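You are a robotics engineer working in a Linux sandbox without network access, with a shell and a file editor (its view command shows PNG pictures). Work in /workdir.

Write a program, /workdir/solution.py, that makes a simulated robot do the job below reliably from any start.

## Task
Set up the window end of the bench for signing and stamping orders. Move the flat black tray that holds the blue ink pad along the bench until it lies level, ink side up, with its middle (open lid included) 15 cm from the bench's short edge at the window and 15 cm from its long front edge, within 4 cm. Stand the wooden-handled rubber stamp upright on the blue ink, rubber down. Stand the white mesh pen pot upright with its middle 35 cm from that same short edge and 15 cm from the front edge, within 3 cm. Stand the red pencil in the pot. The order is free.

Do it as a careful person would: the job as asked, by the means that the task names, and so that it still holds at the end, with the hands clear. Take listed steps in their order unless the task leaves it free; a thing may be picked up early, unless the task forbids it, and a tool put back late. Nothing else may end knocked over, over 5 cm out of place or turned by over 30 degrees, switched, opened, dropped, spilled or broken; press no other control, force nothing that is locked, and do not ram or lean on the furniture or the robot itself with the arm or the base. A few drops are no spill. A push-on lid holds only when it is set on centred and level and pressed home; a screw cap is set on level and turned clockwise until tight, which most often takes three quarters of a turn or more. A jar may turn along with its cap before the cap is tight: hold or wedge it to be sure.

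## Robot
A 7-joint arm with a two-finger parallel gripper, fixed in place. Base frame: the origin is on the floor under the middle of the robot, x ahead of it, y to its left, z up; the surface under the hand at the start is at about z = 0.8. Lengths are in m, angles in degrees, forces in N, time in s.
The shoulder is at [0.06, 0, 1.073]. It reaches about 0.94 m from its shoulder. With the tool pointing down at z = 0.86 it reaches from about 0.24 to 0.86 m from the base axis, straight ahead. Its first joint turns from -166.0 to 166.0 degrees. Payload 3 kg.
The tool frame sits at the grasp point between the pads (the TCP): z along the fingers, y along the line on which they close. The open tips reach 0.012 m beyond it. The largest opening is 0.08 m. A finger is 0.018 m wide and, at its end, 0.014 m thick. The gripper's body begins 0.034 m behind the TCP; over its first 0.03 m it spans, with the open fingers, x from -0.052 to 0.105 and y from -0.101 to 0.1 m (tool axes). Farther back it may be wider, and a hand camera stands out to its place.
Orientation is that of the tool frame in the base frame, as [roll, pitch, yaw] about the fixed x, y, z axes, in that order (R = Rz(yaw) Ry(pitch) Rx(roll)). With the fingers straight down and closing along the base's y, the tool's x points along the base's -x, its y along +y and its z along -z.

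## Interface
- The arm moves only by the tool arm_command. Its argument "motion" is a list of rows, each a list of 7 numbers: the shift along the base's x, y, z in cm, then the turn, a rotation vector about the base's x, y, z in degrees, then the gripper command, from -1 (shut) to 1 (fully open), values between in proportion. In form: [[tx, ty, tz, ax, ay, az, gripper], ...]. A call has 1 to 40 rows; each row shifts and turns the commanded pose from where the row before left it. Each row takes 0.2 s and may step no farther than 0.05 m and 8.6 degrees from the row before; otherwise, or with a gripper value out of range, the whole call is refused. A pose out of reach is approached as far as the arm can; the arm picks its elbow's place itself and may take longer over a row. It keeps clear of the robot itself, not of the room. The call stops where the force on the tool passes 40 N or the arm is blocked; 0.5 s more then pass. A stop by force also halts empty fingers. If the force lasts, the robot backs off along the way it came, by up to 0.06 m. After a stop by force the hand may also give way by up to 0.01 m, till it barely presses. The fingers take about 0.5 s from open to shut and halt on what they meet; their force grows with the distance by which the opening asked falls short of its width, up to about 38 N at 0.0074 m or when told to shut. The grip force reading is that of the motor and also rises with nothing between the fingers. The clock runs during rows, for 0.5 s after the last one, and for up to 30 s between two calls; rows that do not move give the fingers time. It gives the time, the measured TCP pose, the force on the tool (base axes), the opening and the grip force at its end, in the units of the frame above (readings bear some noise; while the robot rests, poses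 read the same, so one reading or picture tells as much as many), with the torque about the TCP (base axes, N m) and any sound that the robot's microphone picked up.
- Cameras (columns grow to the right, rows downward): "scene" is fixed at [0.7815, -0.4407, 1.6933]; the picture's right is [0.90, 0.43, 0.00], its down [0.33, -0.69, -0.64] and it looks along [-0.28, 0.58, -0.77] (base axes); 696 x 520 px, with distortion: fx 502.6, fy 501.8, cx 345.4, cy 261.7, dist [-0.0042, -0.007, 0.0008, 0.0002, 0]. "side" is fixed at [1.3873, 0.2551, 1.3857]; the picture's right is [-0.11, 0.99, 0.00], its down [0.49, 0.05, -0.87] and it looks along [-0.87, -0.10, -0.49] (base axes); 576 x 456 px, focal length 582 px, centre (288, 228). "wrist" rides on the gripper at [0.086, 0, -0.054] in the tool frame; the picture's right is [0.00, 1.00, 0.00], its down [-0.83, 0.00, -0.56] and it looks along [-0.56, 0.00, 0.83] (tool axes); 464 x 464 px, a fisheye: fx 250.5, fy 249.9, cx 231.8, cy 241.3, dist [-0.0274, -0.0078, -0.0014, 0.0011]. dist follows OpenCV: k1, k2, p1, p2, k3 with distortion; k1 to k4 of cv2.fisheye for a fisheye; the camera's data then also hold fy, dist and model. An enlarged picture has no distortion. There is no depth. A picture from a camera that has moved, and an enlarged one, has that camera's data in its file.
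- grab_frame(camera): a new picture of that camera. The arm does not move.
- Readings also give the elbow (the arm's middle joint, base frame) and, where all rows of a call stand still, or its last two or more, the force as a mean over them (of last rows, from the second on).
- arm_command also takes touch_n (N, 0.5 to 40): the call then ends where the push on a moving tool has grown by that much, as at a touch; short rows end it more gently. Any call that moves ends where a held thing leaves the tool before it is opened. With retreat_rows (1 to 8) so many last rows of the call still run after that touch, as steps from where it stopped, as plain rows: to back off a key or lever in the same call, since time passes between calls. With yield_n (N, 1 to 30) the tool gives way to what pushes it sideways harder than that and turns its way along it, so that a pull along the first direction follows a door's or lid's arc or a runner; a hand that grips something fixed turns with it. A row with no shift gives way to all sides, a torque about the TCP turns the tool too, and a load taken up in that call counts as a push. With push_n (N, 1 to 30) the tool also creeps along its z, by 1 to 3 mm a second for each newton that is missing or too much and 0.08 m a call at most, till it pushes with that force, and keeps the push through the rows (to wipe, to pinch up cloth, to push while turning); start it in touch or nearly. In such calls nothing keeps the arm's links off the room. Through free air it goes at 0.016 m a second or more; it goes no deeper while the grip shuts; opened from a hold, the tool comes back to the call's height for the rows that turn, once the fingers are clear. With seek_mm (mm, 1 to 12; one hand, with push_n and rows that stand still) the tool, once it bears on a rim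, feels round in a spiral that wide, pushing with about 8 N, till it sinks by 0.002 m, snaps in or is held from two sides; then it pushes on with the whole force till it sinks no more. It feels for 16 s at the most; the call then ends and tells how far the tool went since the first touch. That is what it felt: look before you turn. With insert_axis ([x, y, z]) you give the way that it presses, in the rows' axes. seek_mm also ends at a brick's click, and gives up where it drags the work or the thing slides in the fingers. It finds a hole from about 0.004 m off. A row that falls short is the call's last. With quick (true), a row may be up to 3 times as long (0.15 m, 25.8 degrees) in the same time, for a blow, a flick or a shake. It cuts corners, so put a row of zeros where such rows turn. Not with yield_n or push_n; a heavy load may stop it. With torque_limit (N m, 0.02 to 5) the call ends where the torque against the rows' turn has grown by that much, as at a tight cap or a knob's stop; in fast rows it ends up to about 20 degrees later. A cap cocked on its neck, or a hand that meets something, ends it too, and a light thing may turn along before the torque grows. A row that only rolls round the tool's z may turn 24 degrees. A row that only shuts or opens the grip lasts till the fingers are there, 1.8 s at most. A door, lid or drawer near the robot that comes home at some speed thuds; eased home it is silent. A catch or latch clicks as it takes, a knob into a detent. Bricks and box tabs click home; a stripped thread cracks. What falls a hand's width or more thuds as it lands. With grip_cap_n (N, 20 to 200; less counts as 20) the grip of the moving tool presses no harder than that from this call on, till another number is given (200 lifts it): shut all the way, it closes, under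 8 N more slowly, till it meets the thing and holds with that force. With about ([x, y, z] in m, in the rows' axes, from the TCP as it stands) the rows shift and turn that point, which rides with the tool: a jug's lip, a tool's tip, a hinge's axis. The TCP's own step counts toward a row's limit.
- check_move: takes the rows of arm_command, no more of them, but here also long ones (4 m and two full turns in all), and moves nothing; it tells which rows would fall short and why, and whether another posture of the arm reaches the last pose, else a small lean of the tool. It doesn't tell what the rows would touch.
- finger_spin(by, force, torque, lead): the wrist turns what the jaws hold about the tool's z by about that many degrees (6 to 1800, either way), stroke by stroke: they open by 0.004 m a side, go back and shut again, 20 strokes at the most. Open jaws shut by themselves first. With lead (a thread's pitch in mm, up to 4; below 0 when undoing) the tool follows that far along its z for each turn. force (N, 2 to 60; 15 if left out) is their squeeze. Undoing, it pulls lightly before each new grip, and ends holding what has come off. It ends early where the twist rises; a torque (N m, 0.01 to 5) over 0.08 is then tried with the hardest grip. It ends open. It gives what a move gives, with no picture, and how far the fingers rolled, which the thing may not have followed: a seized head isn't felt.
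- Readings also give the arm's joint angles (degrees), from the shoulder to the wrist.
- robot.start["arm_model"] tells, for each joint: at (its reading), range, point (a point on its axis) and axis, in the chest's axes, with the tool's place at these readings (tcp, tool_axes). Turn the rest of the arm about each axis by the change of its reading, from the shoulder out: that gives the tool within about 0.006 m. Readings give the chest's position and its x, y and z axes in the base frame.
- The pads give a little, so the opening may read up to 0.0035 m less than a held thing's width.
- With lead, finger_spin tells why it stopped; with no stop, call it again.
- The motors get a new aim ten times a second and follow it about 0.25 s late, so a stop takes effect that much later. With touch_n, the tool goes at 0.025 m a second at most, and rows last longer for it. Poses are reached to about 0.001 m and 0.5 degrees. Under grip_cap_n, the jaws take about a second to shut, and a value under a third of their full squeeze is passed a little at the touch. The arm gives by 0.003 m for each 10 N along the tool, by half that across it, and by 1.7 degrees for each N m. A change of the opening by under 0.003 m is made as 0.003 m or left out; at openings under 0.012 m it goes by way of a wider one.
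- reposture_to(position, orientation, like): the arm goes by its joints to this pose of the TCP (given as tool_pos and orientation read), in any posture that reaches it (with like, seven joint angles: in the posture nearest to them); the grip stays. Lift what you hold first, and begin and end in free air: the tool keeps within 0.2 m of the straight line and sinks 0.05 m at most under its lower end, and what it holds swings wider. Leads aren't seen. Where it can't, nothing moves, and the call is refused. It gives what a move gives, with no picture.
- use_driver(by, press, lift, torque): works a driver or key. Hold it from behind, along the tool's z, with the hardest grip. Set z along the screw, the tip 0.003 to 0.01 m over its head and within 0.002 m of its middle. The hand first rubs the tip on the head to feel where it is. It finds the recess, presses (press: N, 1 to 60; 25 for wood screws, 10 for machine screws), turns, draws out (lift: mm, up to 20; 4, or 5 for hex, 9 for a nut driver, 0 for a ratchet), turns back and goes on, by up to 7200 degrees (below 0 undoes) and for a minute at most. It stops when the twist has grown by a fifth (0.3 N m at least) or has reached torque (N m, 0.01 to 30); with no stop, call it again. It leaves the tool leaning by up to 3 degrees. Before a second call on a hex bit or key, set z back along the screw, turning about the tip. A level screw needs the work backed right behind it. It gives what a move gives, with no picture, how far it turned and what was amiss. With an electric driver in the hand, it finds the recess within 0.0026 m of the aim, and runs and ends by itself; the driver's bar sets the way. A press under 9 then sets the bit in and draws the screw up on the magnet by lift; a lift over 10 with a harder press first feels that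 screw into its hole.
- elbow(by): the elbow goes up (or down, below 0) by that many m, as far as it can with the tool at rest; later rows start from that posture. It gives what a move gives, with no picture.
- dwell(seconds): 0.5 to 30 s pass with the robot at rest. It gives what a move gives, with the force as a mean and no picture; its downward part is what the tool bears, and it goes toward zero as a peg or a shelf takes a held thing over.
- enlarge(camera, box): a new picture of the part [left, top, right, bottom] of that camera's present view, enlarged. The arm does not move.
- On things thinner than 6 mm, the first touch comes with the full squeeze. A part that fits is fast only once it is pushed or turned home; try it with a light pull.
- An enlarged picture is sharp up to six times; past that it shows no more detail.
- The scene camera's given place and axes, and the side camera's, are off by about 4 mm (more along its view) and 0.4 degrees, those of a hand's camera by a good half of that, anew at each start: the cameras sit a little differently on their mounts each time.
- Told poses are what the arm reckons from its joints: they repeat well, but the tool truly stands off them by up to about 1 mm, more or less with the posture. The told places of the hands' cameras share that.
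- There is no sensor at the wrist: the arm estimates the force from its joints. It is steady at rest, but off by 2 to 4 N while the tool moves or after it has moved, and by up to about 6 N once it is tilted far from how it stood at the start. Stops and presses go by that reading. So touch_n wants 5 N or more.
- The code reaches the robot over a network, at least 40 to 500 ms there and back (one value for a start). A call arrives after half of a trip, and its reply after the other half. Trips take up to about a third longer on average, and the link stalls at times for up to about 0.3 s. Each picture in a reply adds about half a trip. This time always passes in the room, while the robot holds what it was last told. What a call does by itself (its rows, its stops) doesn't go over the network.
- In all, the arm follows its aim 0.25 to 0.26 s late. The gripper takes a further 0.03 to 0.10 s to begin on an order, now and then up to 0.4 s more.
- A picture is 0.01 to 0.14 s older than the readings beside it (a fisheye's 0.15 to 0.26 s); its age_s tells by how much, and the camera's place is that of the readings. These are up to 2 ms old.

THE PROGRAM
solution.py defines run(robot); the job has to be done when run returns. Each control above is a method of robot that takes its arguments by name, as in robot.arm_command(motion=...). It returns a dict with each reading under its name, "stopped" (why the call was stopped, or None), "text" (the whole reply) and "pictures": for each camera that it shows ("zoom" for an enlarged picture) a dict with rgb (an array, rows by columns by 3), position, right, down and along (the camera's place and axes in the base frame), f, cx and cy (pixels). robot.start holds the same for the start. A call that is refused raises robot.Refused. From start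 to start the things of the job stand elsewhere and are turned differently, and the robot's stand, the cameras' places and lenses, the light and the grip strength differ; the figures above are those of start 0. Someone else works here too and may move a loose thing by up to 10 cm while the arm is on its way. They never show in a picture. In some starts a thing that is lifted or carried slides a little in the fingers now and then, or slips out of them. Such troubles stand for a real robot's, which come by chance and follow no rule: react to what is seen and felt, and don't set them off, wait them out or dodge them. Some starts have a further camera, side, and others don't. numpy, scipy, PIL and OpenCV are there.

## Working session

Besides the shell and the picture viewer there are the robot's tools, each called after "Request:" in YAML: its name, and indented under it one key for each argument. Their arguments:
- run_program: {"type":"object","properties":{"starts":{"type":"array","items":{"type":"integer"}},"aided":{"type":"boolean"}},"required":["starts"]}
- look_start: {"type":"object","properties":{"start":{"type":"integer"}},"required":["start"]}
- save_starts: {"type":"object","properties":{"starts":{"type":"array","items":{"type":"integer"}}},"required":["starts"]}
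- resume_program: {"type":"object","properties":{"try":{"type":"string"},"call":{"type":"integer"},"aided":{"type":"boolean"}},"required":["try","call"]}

Start 0 reads:
t: 0.0
tool_pos: [0.2259, 0.4773, 1.1137]
orientation: [179.9, 0.0, 180.0]
wrist_force: [0.0, 0.0, 0.0]
ft_torque: [0.0, 0.0, 0.0]
finger_gap: 0.0801
finger_force: 0.0
joint angles: [70.6, -9.0, 0.2, 122.5, 0.0, 66.4, 70.8]
elbow: [0.0701, 0.0299, 1.398]
chest position: [0.0001, 0.0001, 1.073]
chest axes: [[1.0, 0.0, 0.0], [0.0, 1.0, 0.0], [0.0, 0.0, 1.0]]
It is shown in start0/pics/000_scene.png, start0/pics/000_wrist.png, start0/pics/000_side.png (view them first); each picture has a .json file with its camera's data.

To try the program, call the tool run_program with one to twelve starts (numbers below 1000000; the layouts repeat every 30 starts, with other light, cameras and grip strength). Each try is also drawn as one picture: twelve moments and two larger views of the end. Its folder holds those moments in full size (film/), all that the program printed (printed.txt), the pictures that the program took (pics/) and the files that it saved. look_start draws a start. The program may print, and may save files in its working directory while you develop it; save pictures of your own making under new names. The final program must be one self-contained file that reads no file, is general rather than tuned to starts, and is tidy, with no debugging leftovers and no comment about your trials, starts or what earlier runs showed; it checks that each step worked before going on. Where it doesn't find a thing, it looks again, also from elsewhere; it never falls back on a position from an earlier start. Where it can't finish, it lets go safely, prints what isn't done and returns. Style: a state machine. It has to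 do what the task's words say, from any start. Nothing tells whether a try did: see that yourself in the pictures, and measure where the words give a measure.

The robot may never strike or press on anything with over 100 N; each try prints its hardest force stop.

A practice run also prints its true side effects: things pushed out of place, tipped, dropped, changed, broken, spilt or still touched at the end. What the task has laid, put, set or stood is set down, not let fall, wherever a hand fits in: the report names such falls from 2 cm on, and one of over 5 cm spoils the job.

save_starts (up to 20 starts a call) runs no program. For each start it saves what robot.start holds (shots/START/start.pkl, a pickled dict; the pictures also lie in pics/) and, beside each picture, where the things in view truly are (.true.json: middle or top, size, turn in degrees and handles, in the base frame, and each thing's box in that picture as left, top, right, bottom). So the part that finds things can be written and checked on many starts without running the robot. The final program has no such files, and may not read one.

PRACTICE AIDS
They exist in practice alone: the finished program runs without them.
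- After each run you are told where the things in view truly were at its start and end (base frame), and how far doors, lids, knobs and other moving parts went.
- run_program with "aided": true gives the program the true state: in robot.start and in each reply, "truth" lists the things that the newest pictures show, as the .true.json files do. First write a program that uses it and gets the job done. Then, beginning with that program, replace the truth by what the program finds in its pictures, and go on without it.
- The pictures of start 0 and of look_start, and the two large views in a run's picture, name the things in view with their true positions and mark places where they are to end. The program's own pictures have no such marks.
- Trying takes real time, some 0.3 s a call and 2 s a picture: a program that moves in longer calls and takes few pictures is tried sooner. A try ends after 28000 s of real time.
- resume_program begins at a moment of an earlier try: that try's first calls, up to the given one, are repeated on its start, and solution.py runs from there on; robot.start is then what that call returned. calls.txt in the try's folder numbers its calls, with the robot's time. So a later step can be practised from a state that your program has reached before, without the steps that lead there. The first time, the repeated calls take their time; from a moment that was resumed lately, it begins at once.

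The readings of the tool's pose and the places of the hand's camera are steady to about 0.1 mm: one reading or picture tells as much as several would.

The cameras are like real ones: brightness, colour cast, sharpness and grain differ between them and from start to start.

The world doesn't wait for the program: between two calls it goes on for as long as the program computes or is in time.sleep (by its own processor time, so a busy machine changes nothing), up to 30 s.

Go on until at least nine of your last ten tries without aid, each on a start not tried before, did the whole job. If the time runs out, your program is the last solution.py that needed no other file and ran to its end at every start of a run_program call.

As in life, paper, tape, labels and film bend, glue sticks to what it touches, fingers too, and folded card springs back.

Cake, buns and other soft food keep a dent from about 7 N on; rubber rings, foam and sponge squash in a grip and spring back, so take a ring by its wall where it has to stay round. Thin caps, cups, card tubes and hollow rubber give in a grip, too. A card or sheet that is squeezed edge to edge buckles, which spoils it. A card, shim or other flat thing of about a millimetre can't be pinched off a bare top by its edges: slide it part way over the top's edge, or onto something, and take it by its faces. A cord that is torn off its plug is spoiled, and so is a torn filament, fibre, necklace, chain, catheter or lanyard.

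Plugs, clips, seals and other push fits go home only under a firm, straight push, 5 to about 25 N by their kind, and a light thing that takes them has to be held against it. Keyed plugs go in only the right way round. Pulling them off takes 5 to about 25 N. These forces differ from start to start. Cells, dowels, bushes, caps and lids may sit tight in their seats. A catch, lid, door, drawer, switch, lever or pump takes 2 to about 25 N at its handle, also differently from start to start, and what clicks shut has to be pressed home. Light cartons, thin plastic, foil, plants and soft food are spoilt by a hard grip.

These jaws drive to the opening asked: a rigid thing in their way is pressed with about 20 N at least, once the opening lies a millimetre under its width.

```bash
cd /workdir; ls -laR . | head -50; cat start0/pics/*.json; nproc; free -g; python3 -c "import numpy, scipy, cv2, PIL; print(numpy.__version__, scipy.__version__, cv2.__version__, PIL.__version__)"; pip list 2>/dev/null
```

```text
.:
total 16
drwxr-xr-x  4 agent agent 4096 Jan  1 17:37 .
drwxr-xr-x 22 root  root  4096 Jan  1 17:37 ..
drwxr-xr-x  2 agent agent 4096 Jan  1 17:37 pics
drwxr-xr-x  3 agent agent 4096 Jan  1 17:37 start0

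./pics:
total 8
drwxr-xr-x 2 agent agent 4096 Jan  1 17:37 .
drwxr-xr-x 4 agent agent 4096 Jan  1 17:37 ..

./start0:
total 12
drwxr-xr-x 3 agent agent 4096 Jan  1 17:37 .
drwxr-xr-x 4 agent agent 4096 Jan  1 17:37 ..
drwxr-xr-x 2 agent agent 4096 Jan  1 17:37 pics

./start0/pics:
total 1192
drwxr-xr-x 2 agent agent   4096 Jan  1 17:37 .
drwxr-xr-x 3 agent agent   4096 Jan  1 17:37 ..
-rw-r--r-- 1 agent agent    274 Jan  1  1970 000_scene.json
-rw-r--r-- 1 agent agent 540203 Jan  1  1970 000_scene.png
-rw-r--r-- 1 agent agent    198 Jan  1  1970 000_side.json
-rw-r--r-- 1 agent agent 401854 Jan  1  1970 000_side.png
-rw-r--r-- 1 agent agent    273 Jan  1  1970 000_wrist.json
-rw-r--r-- 1 agent agent 250901 Jan  1  1970 000_wrist.png
{"position": [0.7815, -0.4407, 1.6933], "right": [0.9033, 0.429, 0.0], "down": [0.3286, -0.6919, -0.6429], "along": [-0.2758, 0.5807, -0.766], "f": 502.6, "cx": 345.4, "cy": 261.7, "fy": 501.8, "dist": [-0.0042, -0.007, 0.0008, 0.0002, 0], "model": "radial", "age_s": 0.129}{"position": [1.3873, 0.2551, 1.3857], "right": [-0.1116, 0.9938, 0.0], "down": [0.4883, 0.0548, -0.8709], "along": [-0.8655, -0.0972, -0.4914], "f": 581.9, "cx": 288.0, "cy": 228.0, "age_s": 0.108}{"position": [0.1408, 0.4771, 1.1695], "right": [0.0003, 1.0, 0.0024], "down": [0.8272, -0.0017, 0.5621], "along": [0.5621, 0.0018, -0.8272], "f": 250.5, "cx": 231.8, "cy": 241.3, "fy": 249.9, "dist": [-0.0274, -0.0078, -0.0014, 0.0011], "model": "fisheye", "age_s": 0.247}2
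               total        used        free      shared  buff/cache   available
Mem:               3           0           3           0           0           3
Swap:              0           0           0
2.3.5 1.16.1 4.12.0 12.3.0
```

View /workdir/start0/pics/000_scene.png

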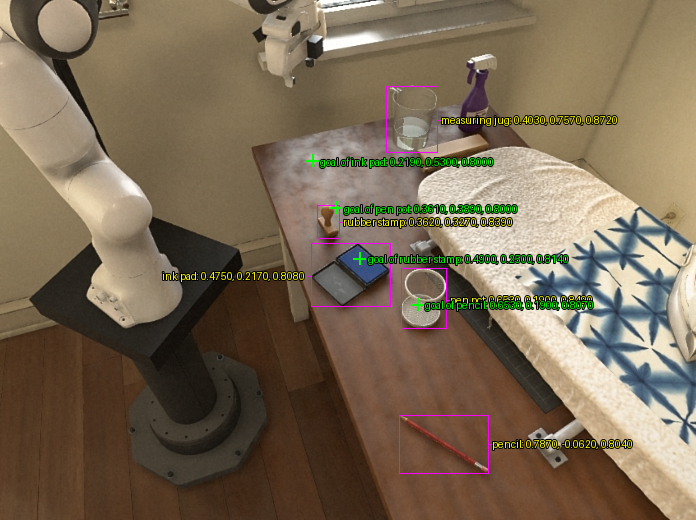

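View /workdir/start0/pics/000_wrist.png

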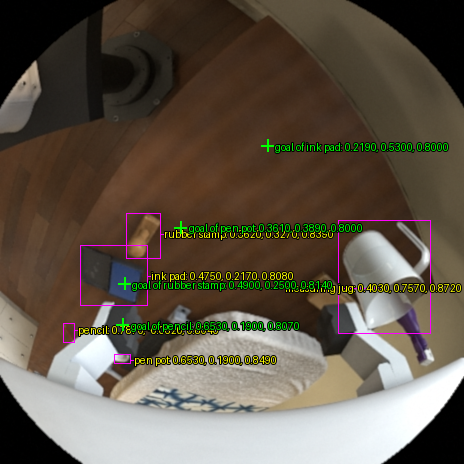

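View /workdir/start0/pics/000_side.png

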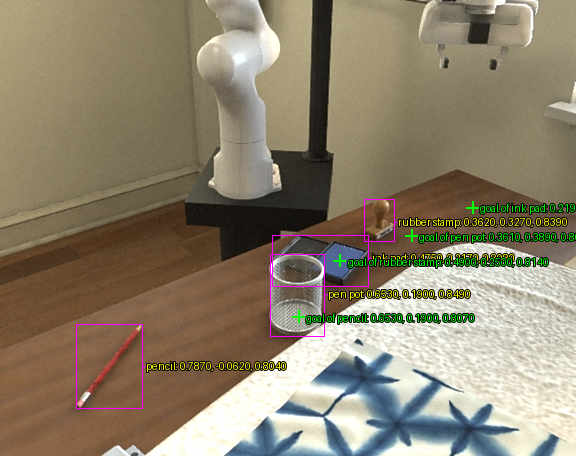

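Request:
save_starts:
  starts: [0,1,2,3,4,5,6,7,8,9,10,11,12,13,14,15,16,17,18,19]

```text
shots/0: start.pkl, pics/000_scene.true.json, pics/000_wrist.true.json, pics/000_side.true.json
shots/1: start.pkl, pics/000_scene.true.json, pics/000_wrist.true.json, pics/000_side.true.json
shots/2: start.pkl, pics/000_scene.true.json, pics/000_wrist.true.json, pics/000_side.true.json
shots/3: start.pkl, pics/000_scene.true.json, pics/000_wrist.true.json, pics/000_side.true.json
shots/4: start.pkl, pics/000_scene.true.json, pics/000_wrist.true.json, pics/000_side.true.json
shots/5: start.pkl, pics/000_scene.true.json, pics/000_wrist.true.json, pics/000_side.true.json
shots/6: start.pkl, pics/000_scene.true.json, pics/000_wrist.true.json, pics/000_side.true.json
shots/7: start.pkl, pics/000_scene.true.json, pics/000_wrist.true.json, pics/000_side.true.json
shots/8: start.pkl, pics/000_scene.true.json, pics/000_wrist.true.json, pics/000_side.true.json
shots/9: start.pkl, pics/000_scene.true.json, pics/000_wrist.true.json, pics/000_side.true.json
shots/10: start.pkl, pics/000_scene.true.json, pics/000_wrist.true.json, pics/000_side.true.json
shots/11: start.pkl, pics/000_scene.true.json, pics/000_wrist.true.json, pics/000_side.true.json
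shots/12: start.pkl, pics/000_scene.true.json, pics/000_wrist.true.json, pics/000_side.true.json
shots/13: start.pkl, pics/000_scene.true.json, pics/000_wrist.true.json, pics/000_side.true.json
shots/14: start.pkl, pics/000_scene.true.json, pics/000_wrist.true.json, pics/000_side.true.json
shots/15: start.pkl, pics/000_scene.true.json, pics/000_wrist.true.json, pics/000_side.true.json
shots/16: start.pkl, pics/000_scene.true.json, pics/000_wrist.true.json, pics/000_side.true.json
shots/17: start.pkl, pics/000_scene.true.json, pics/000_wrist.true.json, pics/000_side.true.json
shots/18: start.pkl, pics/000_scene.true.json, pics/000_wrist.true.json, pics/000_side.true.json
shots/19: start.pkl, pics/000_scene.true.json, pics/000_wrist.true.json, pics/000_side.true.json
```

```bash
cd /workdir; ls shots/0 shots/0/pics; cat shots/0/pics/000_scene.true.json; echo; python3 -c "
import pickle
d=pickle.load(open('shots/0/start.pkl','rb'))
for k,v in d.items():
    if k=='pictures':
        for c,p in v.items(): print(c,{a:(b if a!='rgb' else b.shape) for a,b in p.items()})
    else: print(k,':',v)
"
```

```text
shots/0:
pics
start.pkl

shots/0/pics:
000_scene.json
000_scene.png
000_scene.true.json
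000_side.json
000_side.png
000_side.true.json
000_wrist.json
000_wrist.png
000_wrist.true.json
{"time_s": 0.0, "things": [{"name": "ink pad", "centre": [0.475, 0.217, 0.808], "size": [0.11, 0.144, 0.016], "yaw": 157.0, "tilt": 0, "foot_top_z": [0.8, 0.816], "box": [311, 243, 390, 306]}, {"name": "bench left end", "top": [0.29, 0.488, 0.8], "size": [0.4, 0.28], "yaw": -45.0}, {"name": "rubber stamp", "centre": [0.362, 0.327, 0.839], "size": [0.062, 0.032, 0.078], "yaw": 142.0, "tilt": 0, "foot_top_z": [0.8, 0.878], "handles": [[0.362, 0.327, 0.861]], "box": [317, 205, 339, 238]}, {"name": "ink pad", "top": [0.49, 0.25, 0.814], "size": [0.096, 0.058], "yaw": 157.0}, {"name": "pen pot", "centre": [0.653, 0.19, 0.849], "size": [0.08, 0.08, 0.098], "yaw": -35.0, "tilt": 0, "foot_top_z": [0.8, 0.898], "box": [401, 268, 446, 328]}, {"name": "pencil", "centre": [0.787, -0.062, 0.804], "size": [0.172, 0.008, 0.008], "yaw": 171.0, "tilt": 0, "foot_top_z": [0.8, 0.808], "box": [399, 415, 488, 473]}, {"name": "measuring jug", "centre": [0.403, 0.757, 0.872], "size": [0.173, 0.12, 0.145], "yaw": 155.0, "tilt": 0, "foot_top_z": [0.8, 0.945], "handles": [[0.33, 0.791, 0.88]], "box": [386, 86, 437, 152]}]}
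stopped : None
text : t: 0.0
tool_pos: [0.2259, 0.4773, 1.1137]
orientation: [179.9, 0.0, 180.0]
wrist_force: [0.0, 0.0, 0.0]
ft_torque: [0.0, 0.0, 0.0]
finger_gap: 0.0801
finger_force: 0.0
joint angles: [70.6, -9.0, 0.2, 122.5, 0.0, 66.4, 70.8]
elbow: [0.0701, 0.0299, 1.398]
chest position: [0.0001, 0.0001, 1.073]
chest axes: [[1.0, 0.0, 0.0], [0.0, 1.0, 0.0], [0.0, 0.0, 1.0]]
t : 0.0
tool_pos : [0.2259, 0.4773, 1.1137]
orientation : [179.9, 0.0, 180.0]
wrist_force : [0.0, 0.0, 0.0]
ft_torque : [0.0, 0.0, 0.0]
finger_gap : 0.0801
finger_force : 0.0
joint angles : [70.6, -9.0, 0.2, 122.5, 0.0, 66.4, 70.8]
elbow : [0.0701, 0.0299, 1.398]
chest position : [0.0001, 0.0001, 1.073]
chest axes : [[1.0, 0.0, 0.0], [0.0, 1.0, 0.0], [0.0, 0.0, 1.0]]
scene {'position': array([ 0.7815, -0.4407,  1.6933]), 'right': array([0.9033, 0.429 , 0.    ]), 'down': array([ 0.3286, -0.6919, -0.6429]), 'along': array([-0.2758,  0.5807, -0.766 ]), 'f': 502.6, 'cx': 345.4, 'cy': 261.7, 'fy': 501.8, 'dist': array([-0.0042, -0.007 ,  0.0008,  0.0002,  0.    ]), 'model': 'radial', 'age_s': 0.129, 'rgb': (520, 696, 3)}
wrist {'position': array([0.1408, 0.4771, 1.1695]), 'right': array([3.0e-04, 1.0e+00, 2.4e-03]), 'down': array([ 0.8272, -0.0017,  0.5621]), 'along': array([ 0.5621,  0.0018, -0.8272]), 'f': 250.5, 'cx': 231.8, 'cy': 241.3, 'fy': 249.9, 'dist': array([-0.0274, -0.0078, -0.0014,  0.0011]), 'model': 'fisheye', 'age_s': 0.247, 'rgb': (464, 464, 3)}
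side {'position': array([1.3873, 0.2551, 1.3857]), 'right': array([-0.1116,  0.9938,  0.    ]), 'down': array([ 0.4883,  0.0548, -0.8709]), 'along': array([-0.8655, -0.0972, -0.4914]), 'f': 581.9, 'cx': 288.0, 'cy': 228.0, 'age_s': 0.108, 'rgb': (456, 576, 3)}
arm_model : {'at': [70.58, -9.02, 0.25, 122.52, 0.03, 66.42, 70.78], 'range': [[-164.0, 164.0], [-99.0, 99.0], [-164.0, 164.0], [6.0, 174.0], [-164.0, 164.0], [-33.0, 179.0], [-209.0, 119.0]], 'point': [[0.06, 0.0, 0.0], [0.06, 0.0, 0.0], [0.0435, -0.0467, 0.3121], [0.0703, 0.0302, 0.325], [0.1968, 0.3939, 0.2476], [0.1968, 0.3939, 0.2476], [0.2258, 0.4771, 0.1407]], 'axis': [[0.0, 0.0, 1.0], [-0.9431, 0.3324, 0.0], [-0.0521, -0.1479, 0.9876], [-0.9445, 0.3284, -0.0007], [0.3014, 0.8661, -0.3987], [-0.9445, 0.3286, -0.0002], [0.0007, 0.0013, -1.0]], 'slides': [False, False, False, False, False, False, False], 'tcp': [0.2258, 0.4773, 0.0407], 'tool_axes': [[-1.0, -0.0006, -0.0007], [-0.0006, 1.0, 0.0013], [0.0007, 0.0013, -1.0]]}
```

```bash
cd /workdir; mkdir -p dev; cat > dev/mont.py <<'E'
import sys, pickle, numpy as np, cv2
def mont(ims, cols, w=None):
    if w: ims=[cv2.resize(i,(w,int(i.shape[0]*w/i.shape[1])),interpolation=cv2.INTER_AREA) for i in ims]
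    H=max(i.shape[0] for i in ims); W=max(i.shape[1] for i in ims)
    rows=(len(ims)+cols-1)//cols
    o=np.zeros((rows*H,cols*W,3),np.uint8)
    for k,i in enumerate(ims):
        r,c=divmod(k,cols); o[r*H:r*H+i.shape[0],c*W:c*W+i.shape[1]]=i
    return o
if __name__=='__main__':
    cam=sys.argv[1]; ss=eval(sys.argv[2]); ims=[]
    for s in ss:
        d=pickle.load(open(f'shots/{s}/start.pkl','rb'))
        if cam not in d['pictures']: continue
        i=d['pictures'][cam]['rgb'][:,:,::-1].copy(); cv2.putText(i,str(s),(5,25),0,0.9,(0,255,255),2); ims.append(i)
    cv2.imwrite(sys.argv[3],mont(ims,int(sys.argv[4])))
E
python3 dev/mont.py scene "range(0,6)" dev/m1.png 3; python3 dev/mont.py scene "range(6,12)" dev/m2.png 3;python3 dev/mont.py scene "range(12,20)" dev/m3.png 3
```

```text
(no output)
```

View /workdir/dev/m1.png

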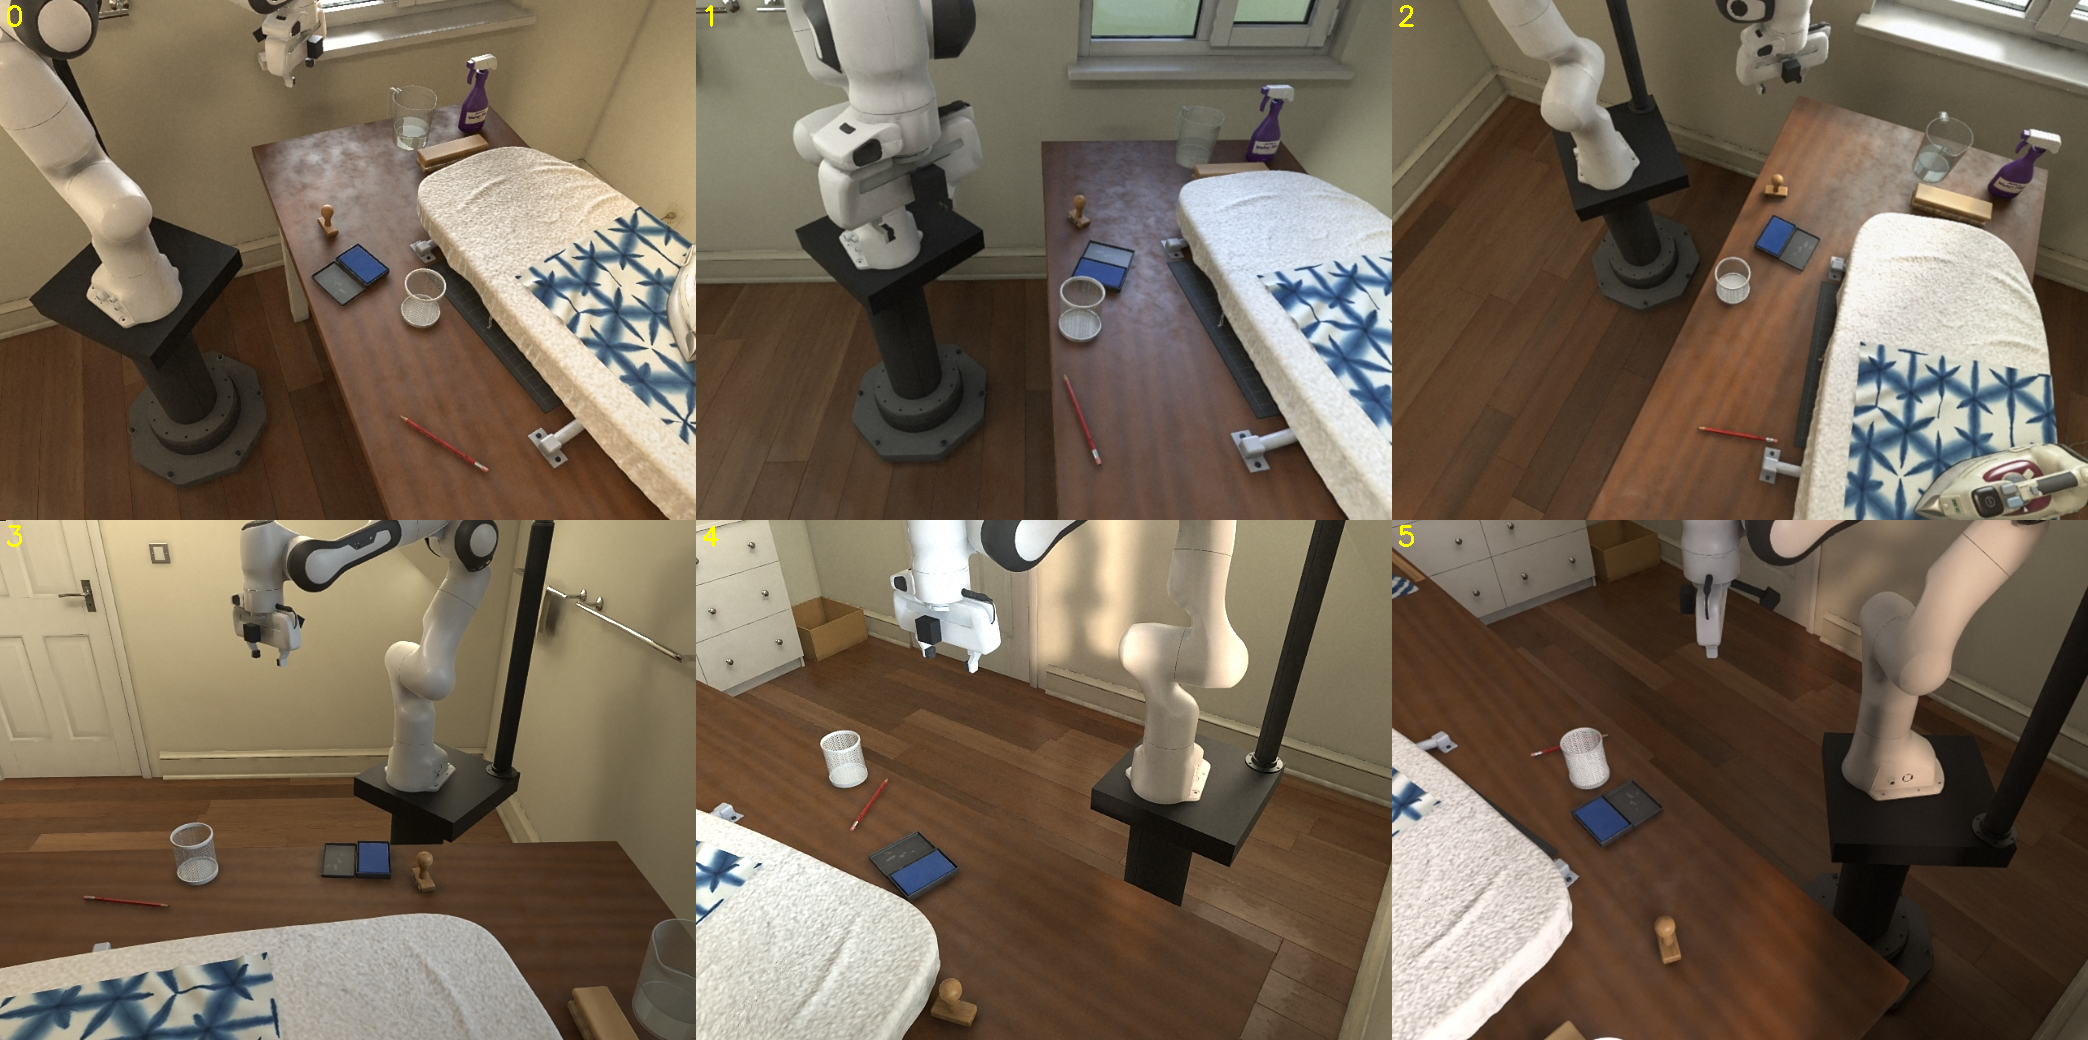

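View /workdir/dev/m2.png

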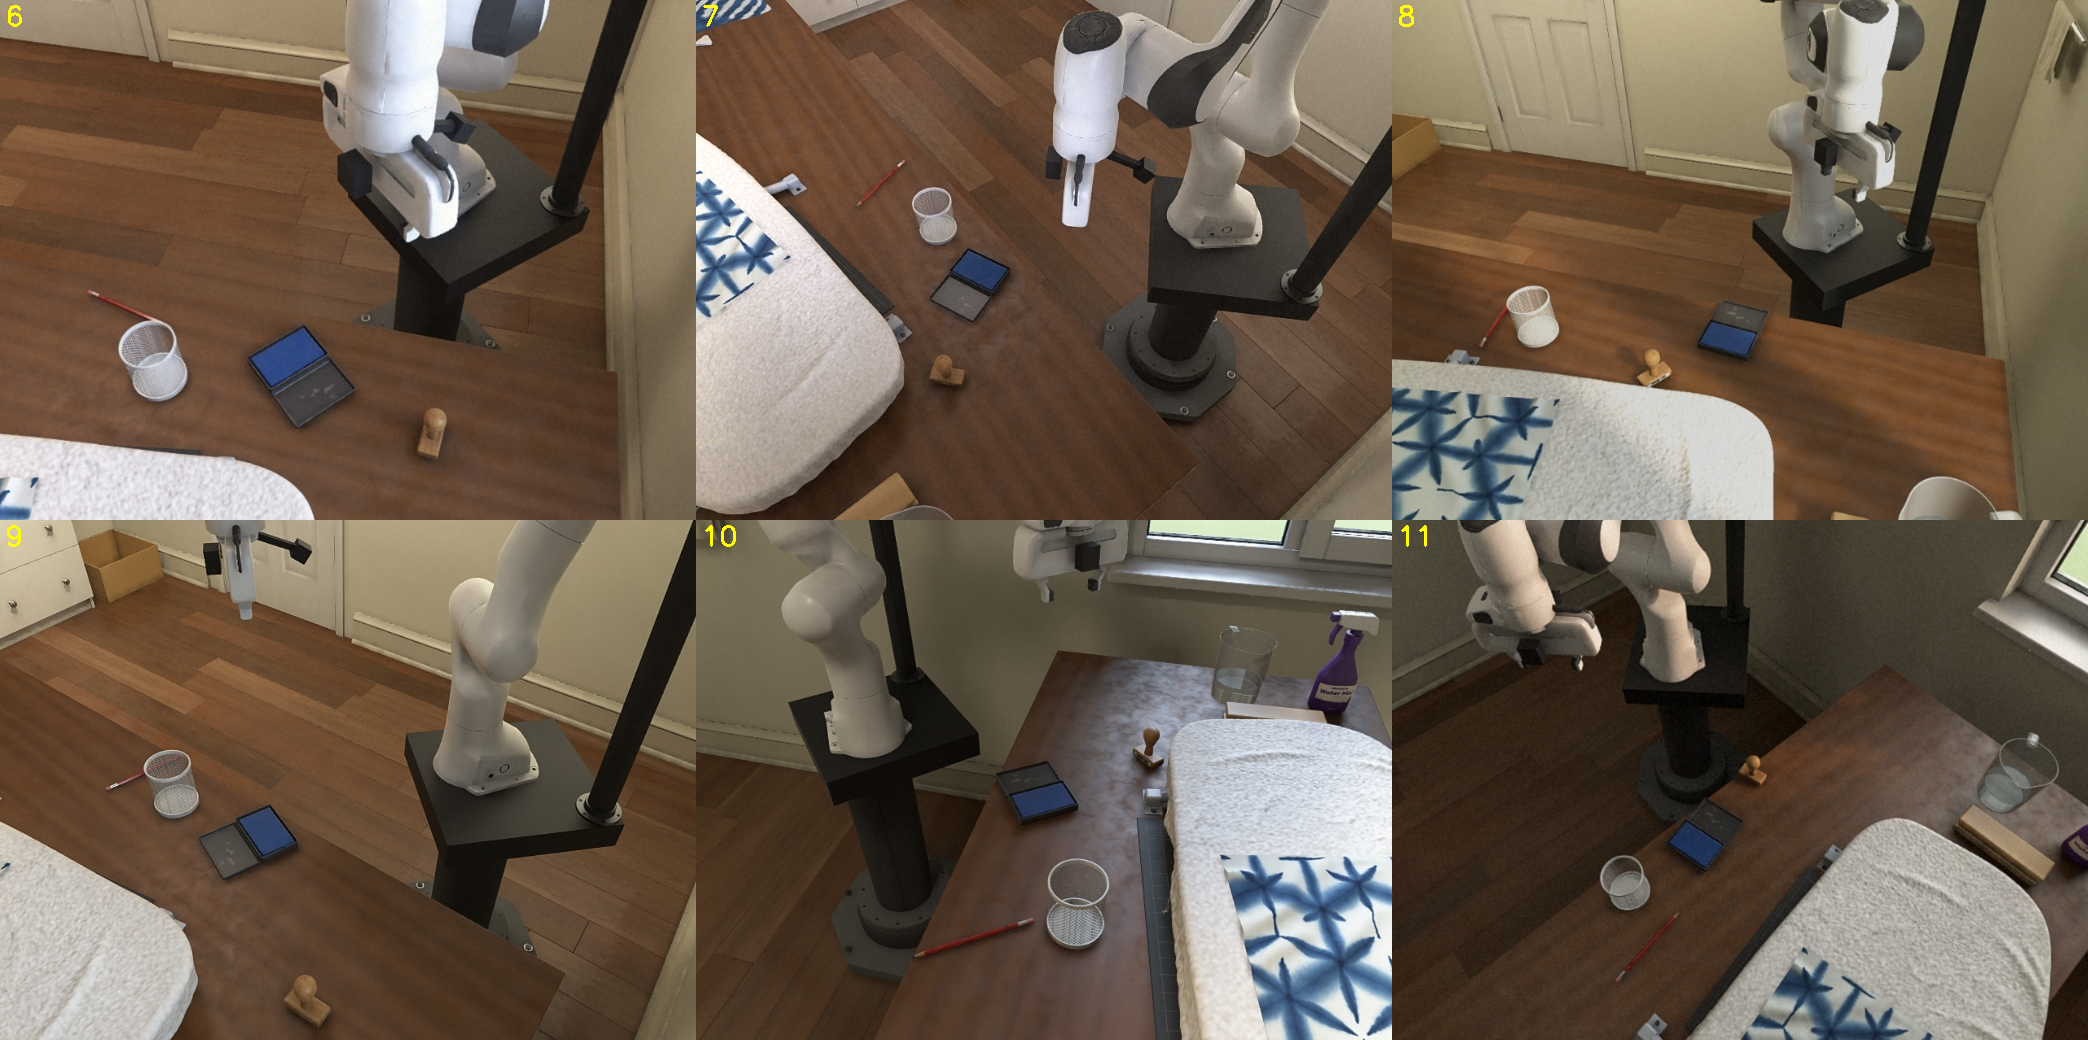

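View /workdir/dev/m3.png

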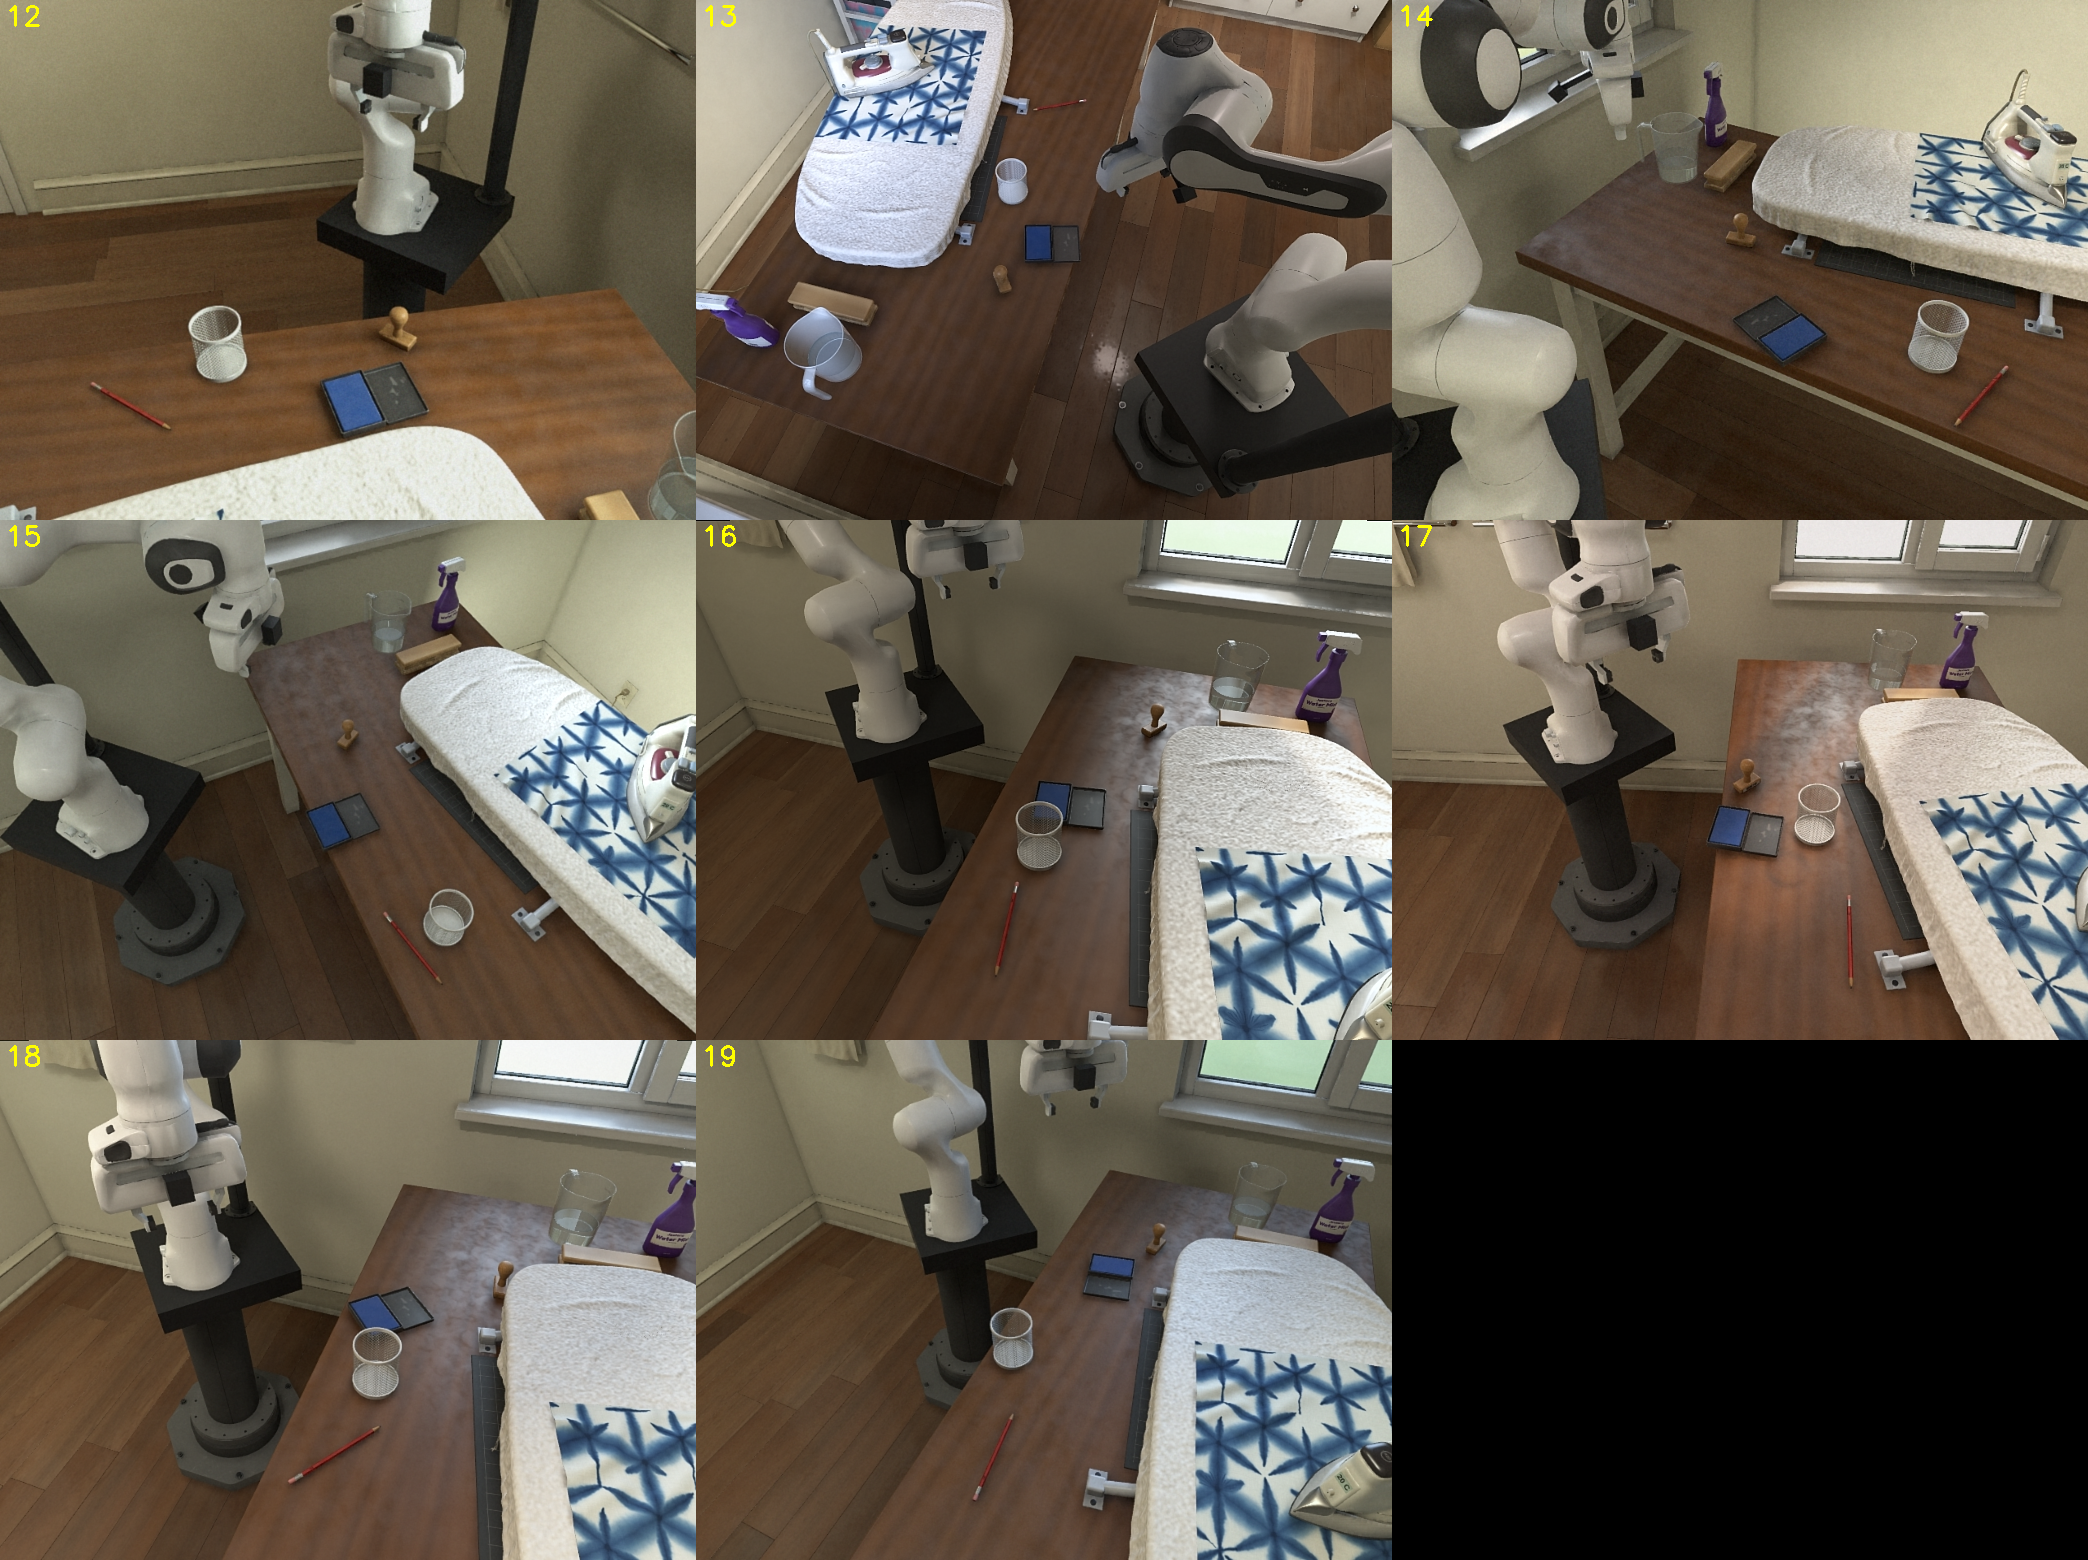

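```bash
cd /workdir; cat > dev/truth.py <<'E'
import json,glob,pickle,numpy as np
def truth(s):
    T={}
    for f in sorted(glob.glob(f'/workdir/shots/{s}/pics/*.true.json')):
        for t in json.load(open(f))['things']:
            k=t['name']+('' if 'centre' in t else '_top')
            T.setdefault(k,t)
    return T
def start(s): return pickle.load(open(f'/workdir/shots/{s}/start.pkl','rb'))
if __name__=='__main__':
  for s in range(20):
    T=truth(s); d=start(s)
    b=T.get('bench left end_top')
    print(s,'tool',d['tool_pos'],d['orientation'],'bench',b and (b['top'],b['yaw']),list(d['pictures']))
    if b:
        a=np.radians(b['yaw']); u=np.array([np.cos(a),np.sin(a)]); v=np.array([-u[1],u[0]]); o=np.array(b['top'][:2])
    st=''
    for k,t in T.items():
        if k.startswith('bench'): continue
        c=np.array(t.get('centre',t.get('top')))
        st+=f"   {k}:{c[:2].tolist()} r{np.hypot(*c[:2]):.2f} uv({(c[:2]-o)@u:.3f},{(c[:2]-o)@v:.3f}) {t['size']} y{t['yaw']-b['yaw']:.0f}\n"
    if s<4: print(st,end='')
E
python3 dev/truth.py
```

```text
0 tool [0.2259, 0.4773, 1.1137] [179.9, 0.0, 180.0] bench ([0.29, 0.488, 0.8], -45.0) ['scene', 'wrist', 'side']
   ink pad:[0.475, 0.217] r0.52 uv(0.322,-0.061) [0.11, 0.144, 0.016] y202
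   rubber stamp:[0.362, 0.327] r0.49 uv(0.165,-0.063) [0.062, 0.032, 0.078] y187
   ink pad_top:[0.49, 0.25] r0.55 uv(0.310,-0.027) [0.096, 0.058] y202
   pen pot:[0.653, 0.19] r0.68 uv(0.467,0.046) [0.08, 0.08, 0.098] y10
   pencil:[0.787, -0.062] r0.79 uv(0.740,-0.037) [0.172, 0.008, 0.008] y216
   measuring jug:[0.403, 0.757] r0.86 uv(-0.110,0.270) [0.173, 0.12, 0.145] y200
1 tool [0.5201, -0.1629, 1.1646] [180.0, -0.1, -179.9] bench ([0.29, 0.559, 0.8], -45.0) ['scene', 'wrist', 'side']
   ink pad:[0.521, 0.267] r0.59 uv(0.370,-0.043) [0.11, 0.144, 0.016] y68
   rubber stamp:[0.37, 0.357] r0.51 uv(0.199,-0.086) [0.062, 0.032, 0.078] y32
   ink pad_top:[0.535, 0.233] r0.58 uv(0.404,-0.057) [0.096, 0.058] y68
   pen pot:[0.597, 0.095] r0.60 uv(0.545,-0.111) [0.08, 0.08, 0.098] y-32
   pencil:[0.727, -0.056] r0.73 uv(0.744,-0.126) [0.172, 0.008, 0.008] y195
2 tool [0.288, 0.4326, 1.1199] [180.0, 0.0, 180.0] bench ([0.325, 0.594, 0.8], -45.0) ['scene', 'wrist', 'side']
   ink pad:[0.521, 0.376] r0.64 uv(0.293,-0.016) [0.11, 0.144, 0.016] y-6
   rubber stamp:[0.363, 0.412] r0.55 uv(0.156,-0.102) [0.062, 0.032, 0.078] y-74
   ink pad_top:[0.493, 0.353] r0.61 uv(0.289,-0.052) [0.096, 0.058] y-6
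   pen pot:[0.589, 0.195] r0.62 uv(0.469,-0.095) [0.08, 0.08, 0.098] y201
   pencil:[0.911, 0.077] r0.91 uv(0.780,0.049) [0.172, 0.008, 0.008] y-76
3 tool [0.407, -0.1813, 1.1476] [180.0, 0.0, 179.9] bench ([0.325, 0.523, 0.8], -45.0) ['scene', 'wrist', 'side']
   ink pad:[0.503, 0.188] r0.54 uv(0.363,-0.111) [0.11, 0.144, 0.016] y-94
   rubber stamp:[0.462, 0.33] r0.57 uv(0.233,-0.040) [0.062, 0.032, 0.078] y102
   ink pad_top:[0.479, 0.215] r0.53 uv(0.327,-0.109) [0.096, 0.058] y-94
   pen pot:[0.754, -0.028] r0.75 uv(0.693,-0.086) [0.08, 0.08, 0.098] y186
   pencil:[0.901, -0.052] r0.90 uv(0.814,0.001) [0.172, 0.008, 0.008] y170
4 tool [0.4513, -0.2636, 1.1525] [180.0, 0.0, 180.0] bench ([0.6, 0.14, 0.8], -90.0) ['scene', 'wrist', 'side']
5 tool [0.4011, 0.0872, 1.132] [-179.9, -0.1, 180.0] bench ([0.361, 0.488, 0.8], -45.0) ['scene', 'wrist', 'side']
6 tool [0.4097, 0.3421, 1.1907] [-180.0, 0.0, 180.0] bench ([0.361, 0.488, 0.8], -45.0) ['scene', 'wrist', 'side']
7 tool [0.3319, 0.3127, 1.1209] [-180.0, 0.0, -179.9] bench ([0.36, 0.559, 0.8], -45.0) ['scene', 'wrist', 'side']
8 tool [0.2672, 0.3469, 1.1571] [-179.9, 0.0, 180.0] bench ([0.29, 0.559, 0.8], -45.0) ['scene', 'wrist', 'side']
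9 tool [0.4893, 0.021, 1.178] [180.0, 0.0, -180.0] bench ([0.361, 0.488, 0.8], -45.0) ['scene', 'wrist', 'side']
10 tool [0.3664, 0.318, 1.1248] [-180.0, 0.0, 180.0] bench ([0.29, 0.488, 0.8], -45.0) ['scene', 'wrist', 'side']
11 tool [0.467, -0.1246, 1.157] [180.0, 0.1, 180.0] bench ([0.361, 0.559, 0.8], -45.0) ['scene', 'wrist', 'side']
12 tool [0.3972, 0.2032, 1.2017] [-180.0, 0.0, -180.0] bench ([0.361, 0.488, 0.8], -45.0) ['scene', 'wrist', 'side']
13 tool [0.3406, 0.1769, 1.1888] [-180.0, 0.0, -180.0] bench ([0.325, 0.594, 0.8], -45.0) ['scene', 'wrist', 'side']
14 tool [0.2954, 0.4753, 1.1156] [-179.9, 0.0, 180.0] bench ([0.325, 0.523, 0.8], -45.0) ['scene', 'wrist', 'side']
15 tool [0.3844, 0.2557, 1.1779] [179.9, 0.1, 180.0] bench ([0.36, 0.559, 0.8], -45.0) ['scene', 'wrist', 'side']
16 tool [0.3491, 0.1507, 1.1876] [-180.0, 0.0, 180.0] bench ([0.325, 0.523, 0.8], -45.0) ['scene', 'wrist', 'side']
17 tool [0.52, -0.0749, 1.2069] [-179.9, 0.0, -180.0] bench ([0.325, 0.523, 0.8], -45.0) ['scene', 'wrist', 'side']
18 tool [0.4097, -0.0505, 1.1216] [180.0, 0.0, 179.9] bench ([0.29, 0.559, 0.8], -45.0) ['scene', 'wrist', 'side']
19 tool [0.4237, 0.1925, 1.2146] [-180.0, 0.1, 180.0] bench ([0.29, 0.488, 0.8], -45.0) ['scene', 'wrist', 'side']
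```

```bash
cd /workdir; cat >> dev/truth.py <<'E'
def bench(T):
    b=T['bench left end_top']; a=np.radians(b['yaw']); u=np.array([np.cos(a),np.sin(a)]); v=np.array([-u[1],u[0]])
    return np.array(b['top'][:2])-0.23*u-0.17*v,u,v,b['yaw']
E
cat > dev/tab.py <<'E'
import sys; sys.path.insert(0,'dev')
from truth import *
names=set()
for s in range(20):
    T=truth(s); o,u,v,y=bench(T); names|=set(T)
    st=f"{s:2d} corner {o.round(3)} base st({-o@u:.2f},{-o@v:.2f})"
    for k in ['rubber stamp','ink pad','pen pot','pencil']:
        t=T[k]; c=np.array(t['centre'][:2])
        st+=f" | {(c-o)@u:.2f},{(c-o)@v:.2f} y{(t['yaw']-y+180)%360-180:4.0f} r{np.hypot(c[0]-.06,c[1]):.2f}"
    print(st, {tuple(T[k]['size']) for k in ['rubber stamp','ink pad','pen pot','pencil']}=={(0.11,0.144,0.016),(0.062,0.032,0.078),(0.08,0.08,0.098),(0.172,0.008,0.008)})
print(names)
E
python3 dev/tab.py;  python3 dev/mont.py wrist "range(0,12)" dev/m1.png 4
```

```text
 0 corner [0.007 0.53 ] base st(0.37,-0.38) | 0.39,0.11 y-173 r0.45 | 0.55,0.11 y-158 r0.47 | 0.70,0.22 y  10 r0.62 | 0.97,0.13 y-144 r0.73 True
 1 corner [0.007 0.601] base st(0.42,-0.43) | 0.43,0.08 y  32 r0.47 | 0.60,0.13 y  68 r0.53 | 0.78,0.06 y -32 r0.55 | 0.97,0.04 y-165 r0.67 True
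 2 corner [0.042 0.636] base st(0.42,-0.48) | 0.39,0.07 y -74 r0.51 | 0.52,0.15 y  -6 r0.59 | 0.70,0.07 y-159 r0.56 | 1.01,0.22 y -76 r0.85 True
 3 corner [0.042 0.565] base st(0.37,-0.43) | 0.46,0.13 y 102 r0.52 | 0.59,0.06 y -94 r0.48 | 0.92,0.08 y-174 r0.69 | 1.04,0.17 y 170 r0.84 True
 4 corner [0.43 0.37] base st(0.37,-0.43) | 0.36,0.38 y  17 r0.75 | 0.62,0.19 y-105 r0.61 | 0.93,0.07 y  63 r0.72 | 0.82,0.11 y -68 r0.66 True
 5 corner [0.078 0.53 ] base st(0.32,-0.43) | 0.30,0.24 y -26 r0.63 | 0.59,0.13 y-180 r0.57 | 0.72,0.12 y  85 r0.62 | 0.84,0.10 y-109 r0.68 True
 6 corner [0.078 0.53 ] base st(0.32,-0.43) | 0.27,0.18 y  86 r0.57 | 0.48,0.12 y  49 r0.52 | 0.69,0.17 y  75 r0.65 | 0.80,0.06 y 167 r0.62 True
 7 corner [0.077 0.601] base st(0.37,-0.48) | 0.39,0.27 y  42 r0.70 | 0.54,0.12 y  23 r0.57 | 0.71,0.10 y  -6 r0.61 | 0.92,0.13 y 112 r0.76 True
 8 corner [0.007 0.601] base st(0.42,-0.43) | 0.65,0.23 y-124 r0.65 | 0.54,0.07 y 176 r0.47 | 0.93,0.19 y 175 r0.74 | 1.04,0.18 y -82 r0.81 True
 9 corner [0.078 0.53 ] base st(0.32,-0.43) | 0.27,0.27 y   2 r0.66 | 0.55,0.09 y -22 r0.51 | 0.73,0.09 y -11 r0.61 | 0.84,0.07 y-105 r0.66 True
10 corner [0.007 0.53 ] base st(0.37,-0.38) | 0.42,0.27 y  47 r0.61 | 0.57,0.08 y 125 r0.45 | 0.83,0.21 y-178 r0.69 | 0.89,0.08 y -56 r0.63 True
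11 corner [0.078 0.601] base st(0.37,-0.48) | 0.53,0.03 y -75 r0.48 | 0.71,0.07 y 103 r0.58 | 0.91,0.06 y-104 r0.71 | 0.95,0.18 y-172 r0.82 True
12 corner [0.078 0.53 ] base st(0.32,-0.43) | 0.45,0.06 y -45 r0.46 | 0.51,0.18 y  99 r0.59 | 0.75,0.07 y  51 r0.60 | 0.90,0.13 y 139 r0.74 True
13 corner [0.042 0.636] base st(0.42,-0.48) | 0.44,0.16 y-141 r0.59 | 0.58,0.07 y-161 r0.52 | 0.71,0.22 y 177 r0.71 | 1.08,0.20 y 121 r0.88 True
14 corner [0.042 0.565] base st(0.37,-0.43) | 0.42,0.26 y-169 r0.65 | 0.61,0.06 y  66 r0.49 | 0.87,0.14 y  23 r0.70 | 0.97,0.09 y-107 r0.73 True
15 corner [0.077 0.601] base st(0.37,-0.48) | 0.44,0.17 y -59 r0.61 | 0.66,0.06 y   0 r0.55 | 0.97,0.14 y  92 r0.81 | 0.98,0.07 y  12 r0.76 True
16 corner [0.042 0.565] base st(0.37,-0.43) | 0.31,0.28 y -33 r0.67 | 0.62,0.15 y   9 r0.58 | 0.75,0.13 y  79 r0.62 | 0.92,0.12 y   9 r0.72 True
17 corner [0.042 0.565] base st(0.37,-0.43) | 0.61,0.05 y 134 r0.48 | 0.75,0.06 y  -8 r0.56 | 0.74,0.20 y   0 r0.67 | 0.99,0.25 y  -5 r0.86 True
18 corner [0.007 0.601] base st(0.42,-0.43) | 0.38,0.30 y-176 r0.70 | 0.53,0.10 y  42 r0.49 | 0.71,0.12 y 123 r0.56 | 0.87,0.10 y 143 r0.63 True
19 corner [0.007 0.53 ] base st(0.37,-0.38) | 0.36,0.24 y -13 r0.58 | 0.52,0.17 y -80 r0.51 | 0.83,0.05 y 169 r0.57 | 1.05,0.12 y-176 r0.79 True
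{'ink pad_top', 'rubber stamp', 'pencil', 'pen pot', 'measuring jug', 'ink pad', 'bench left end_top'}
```

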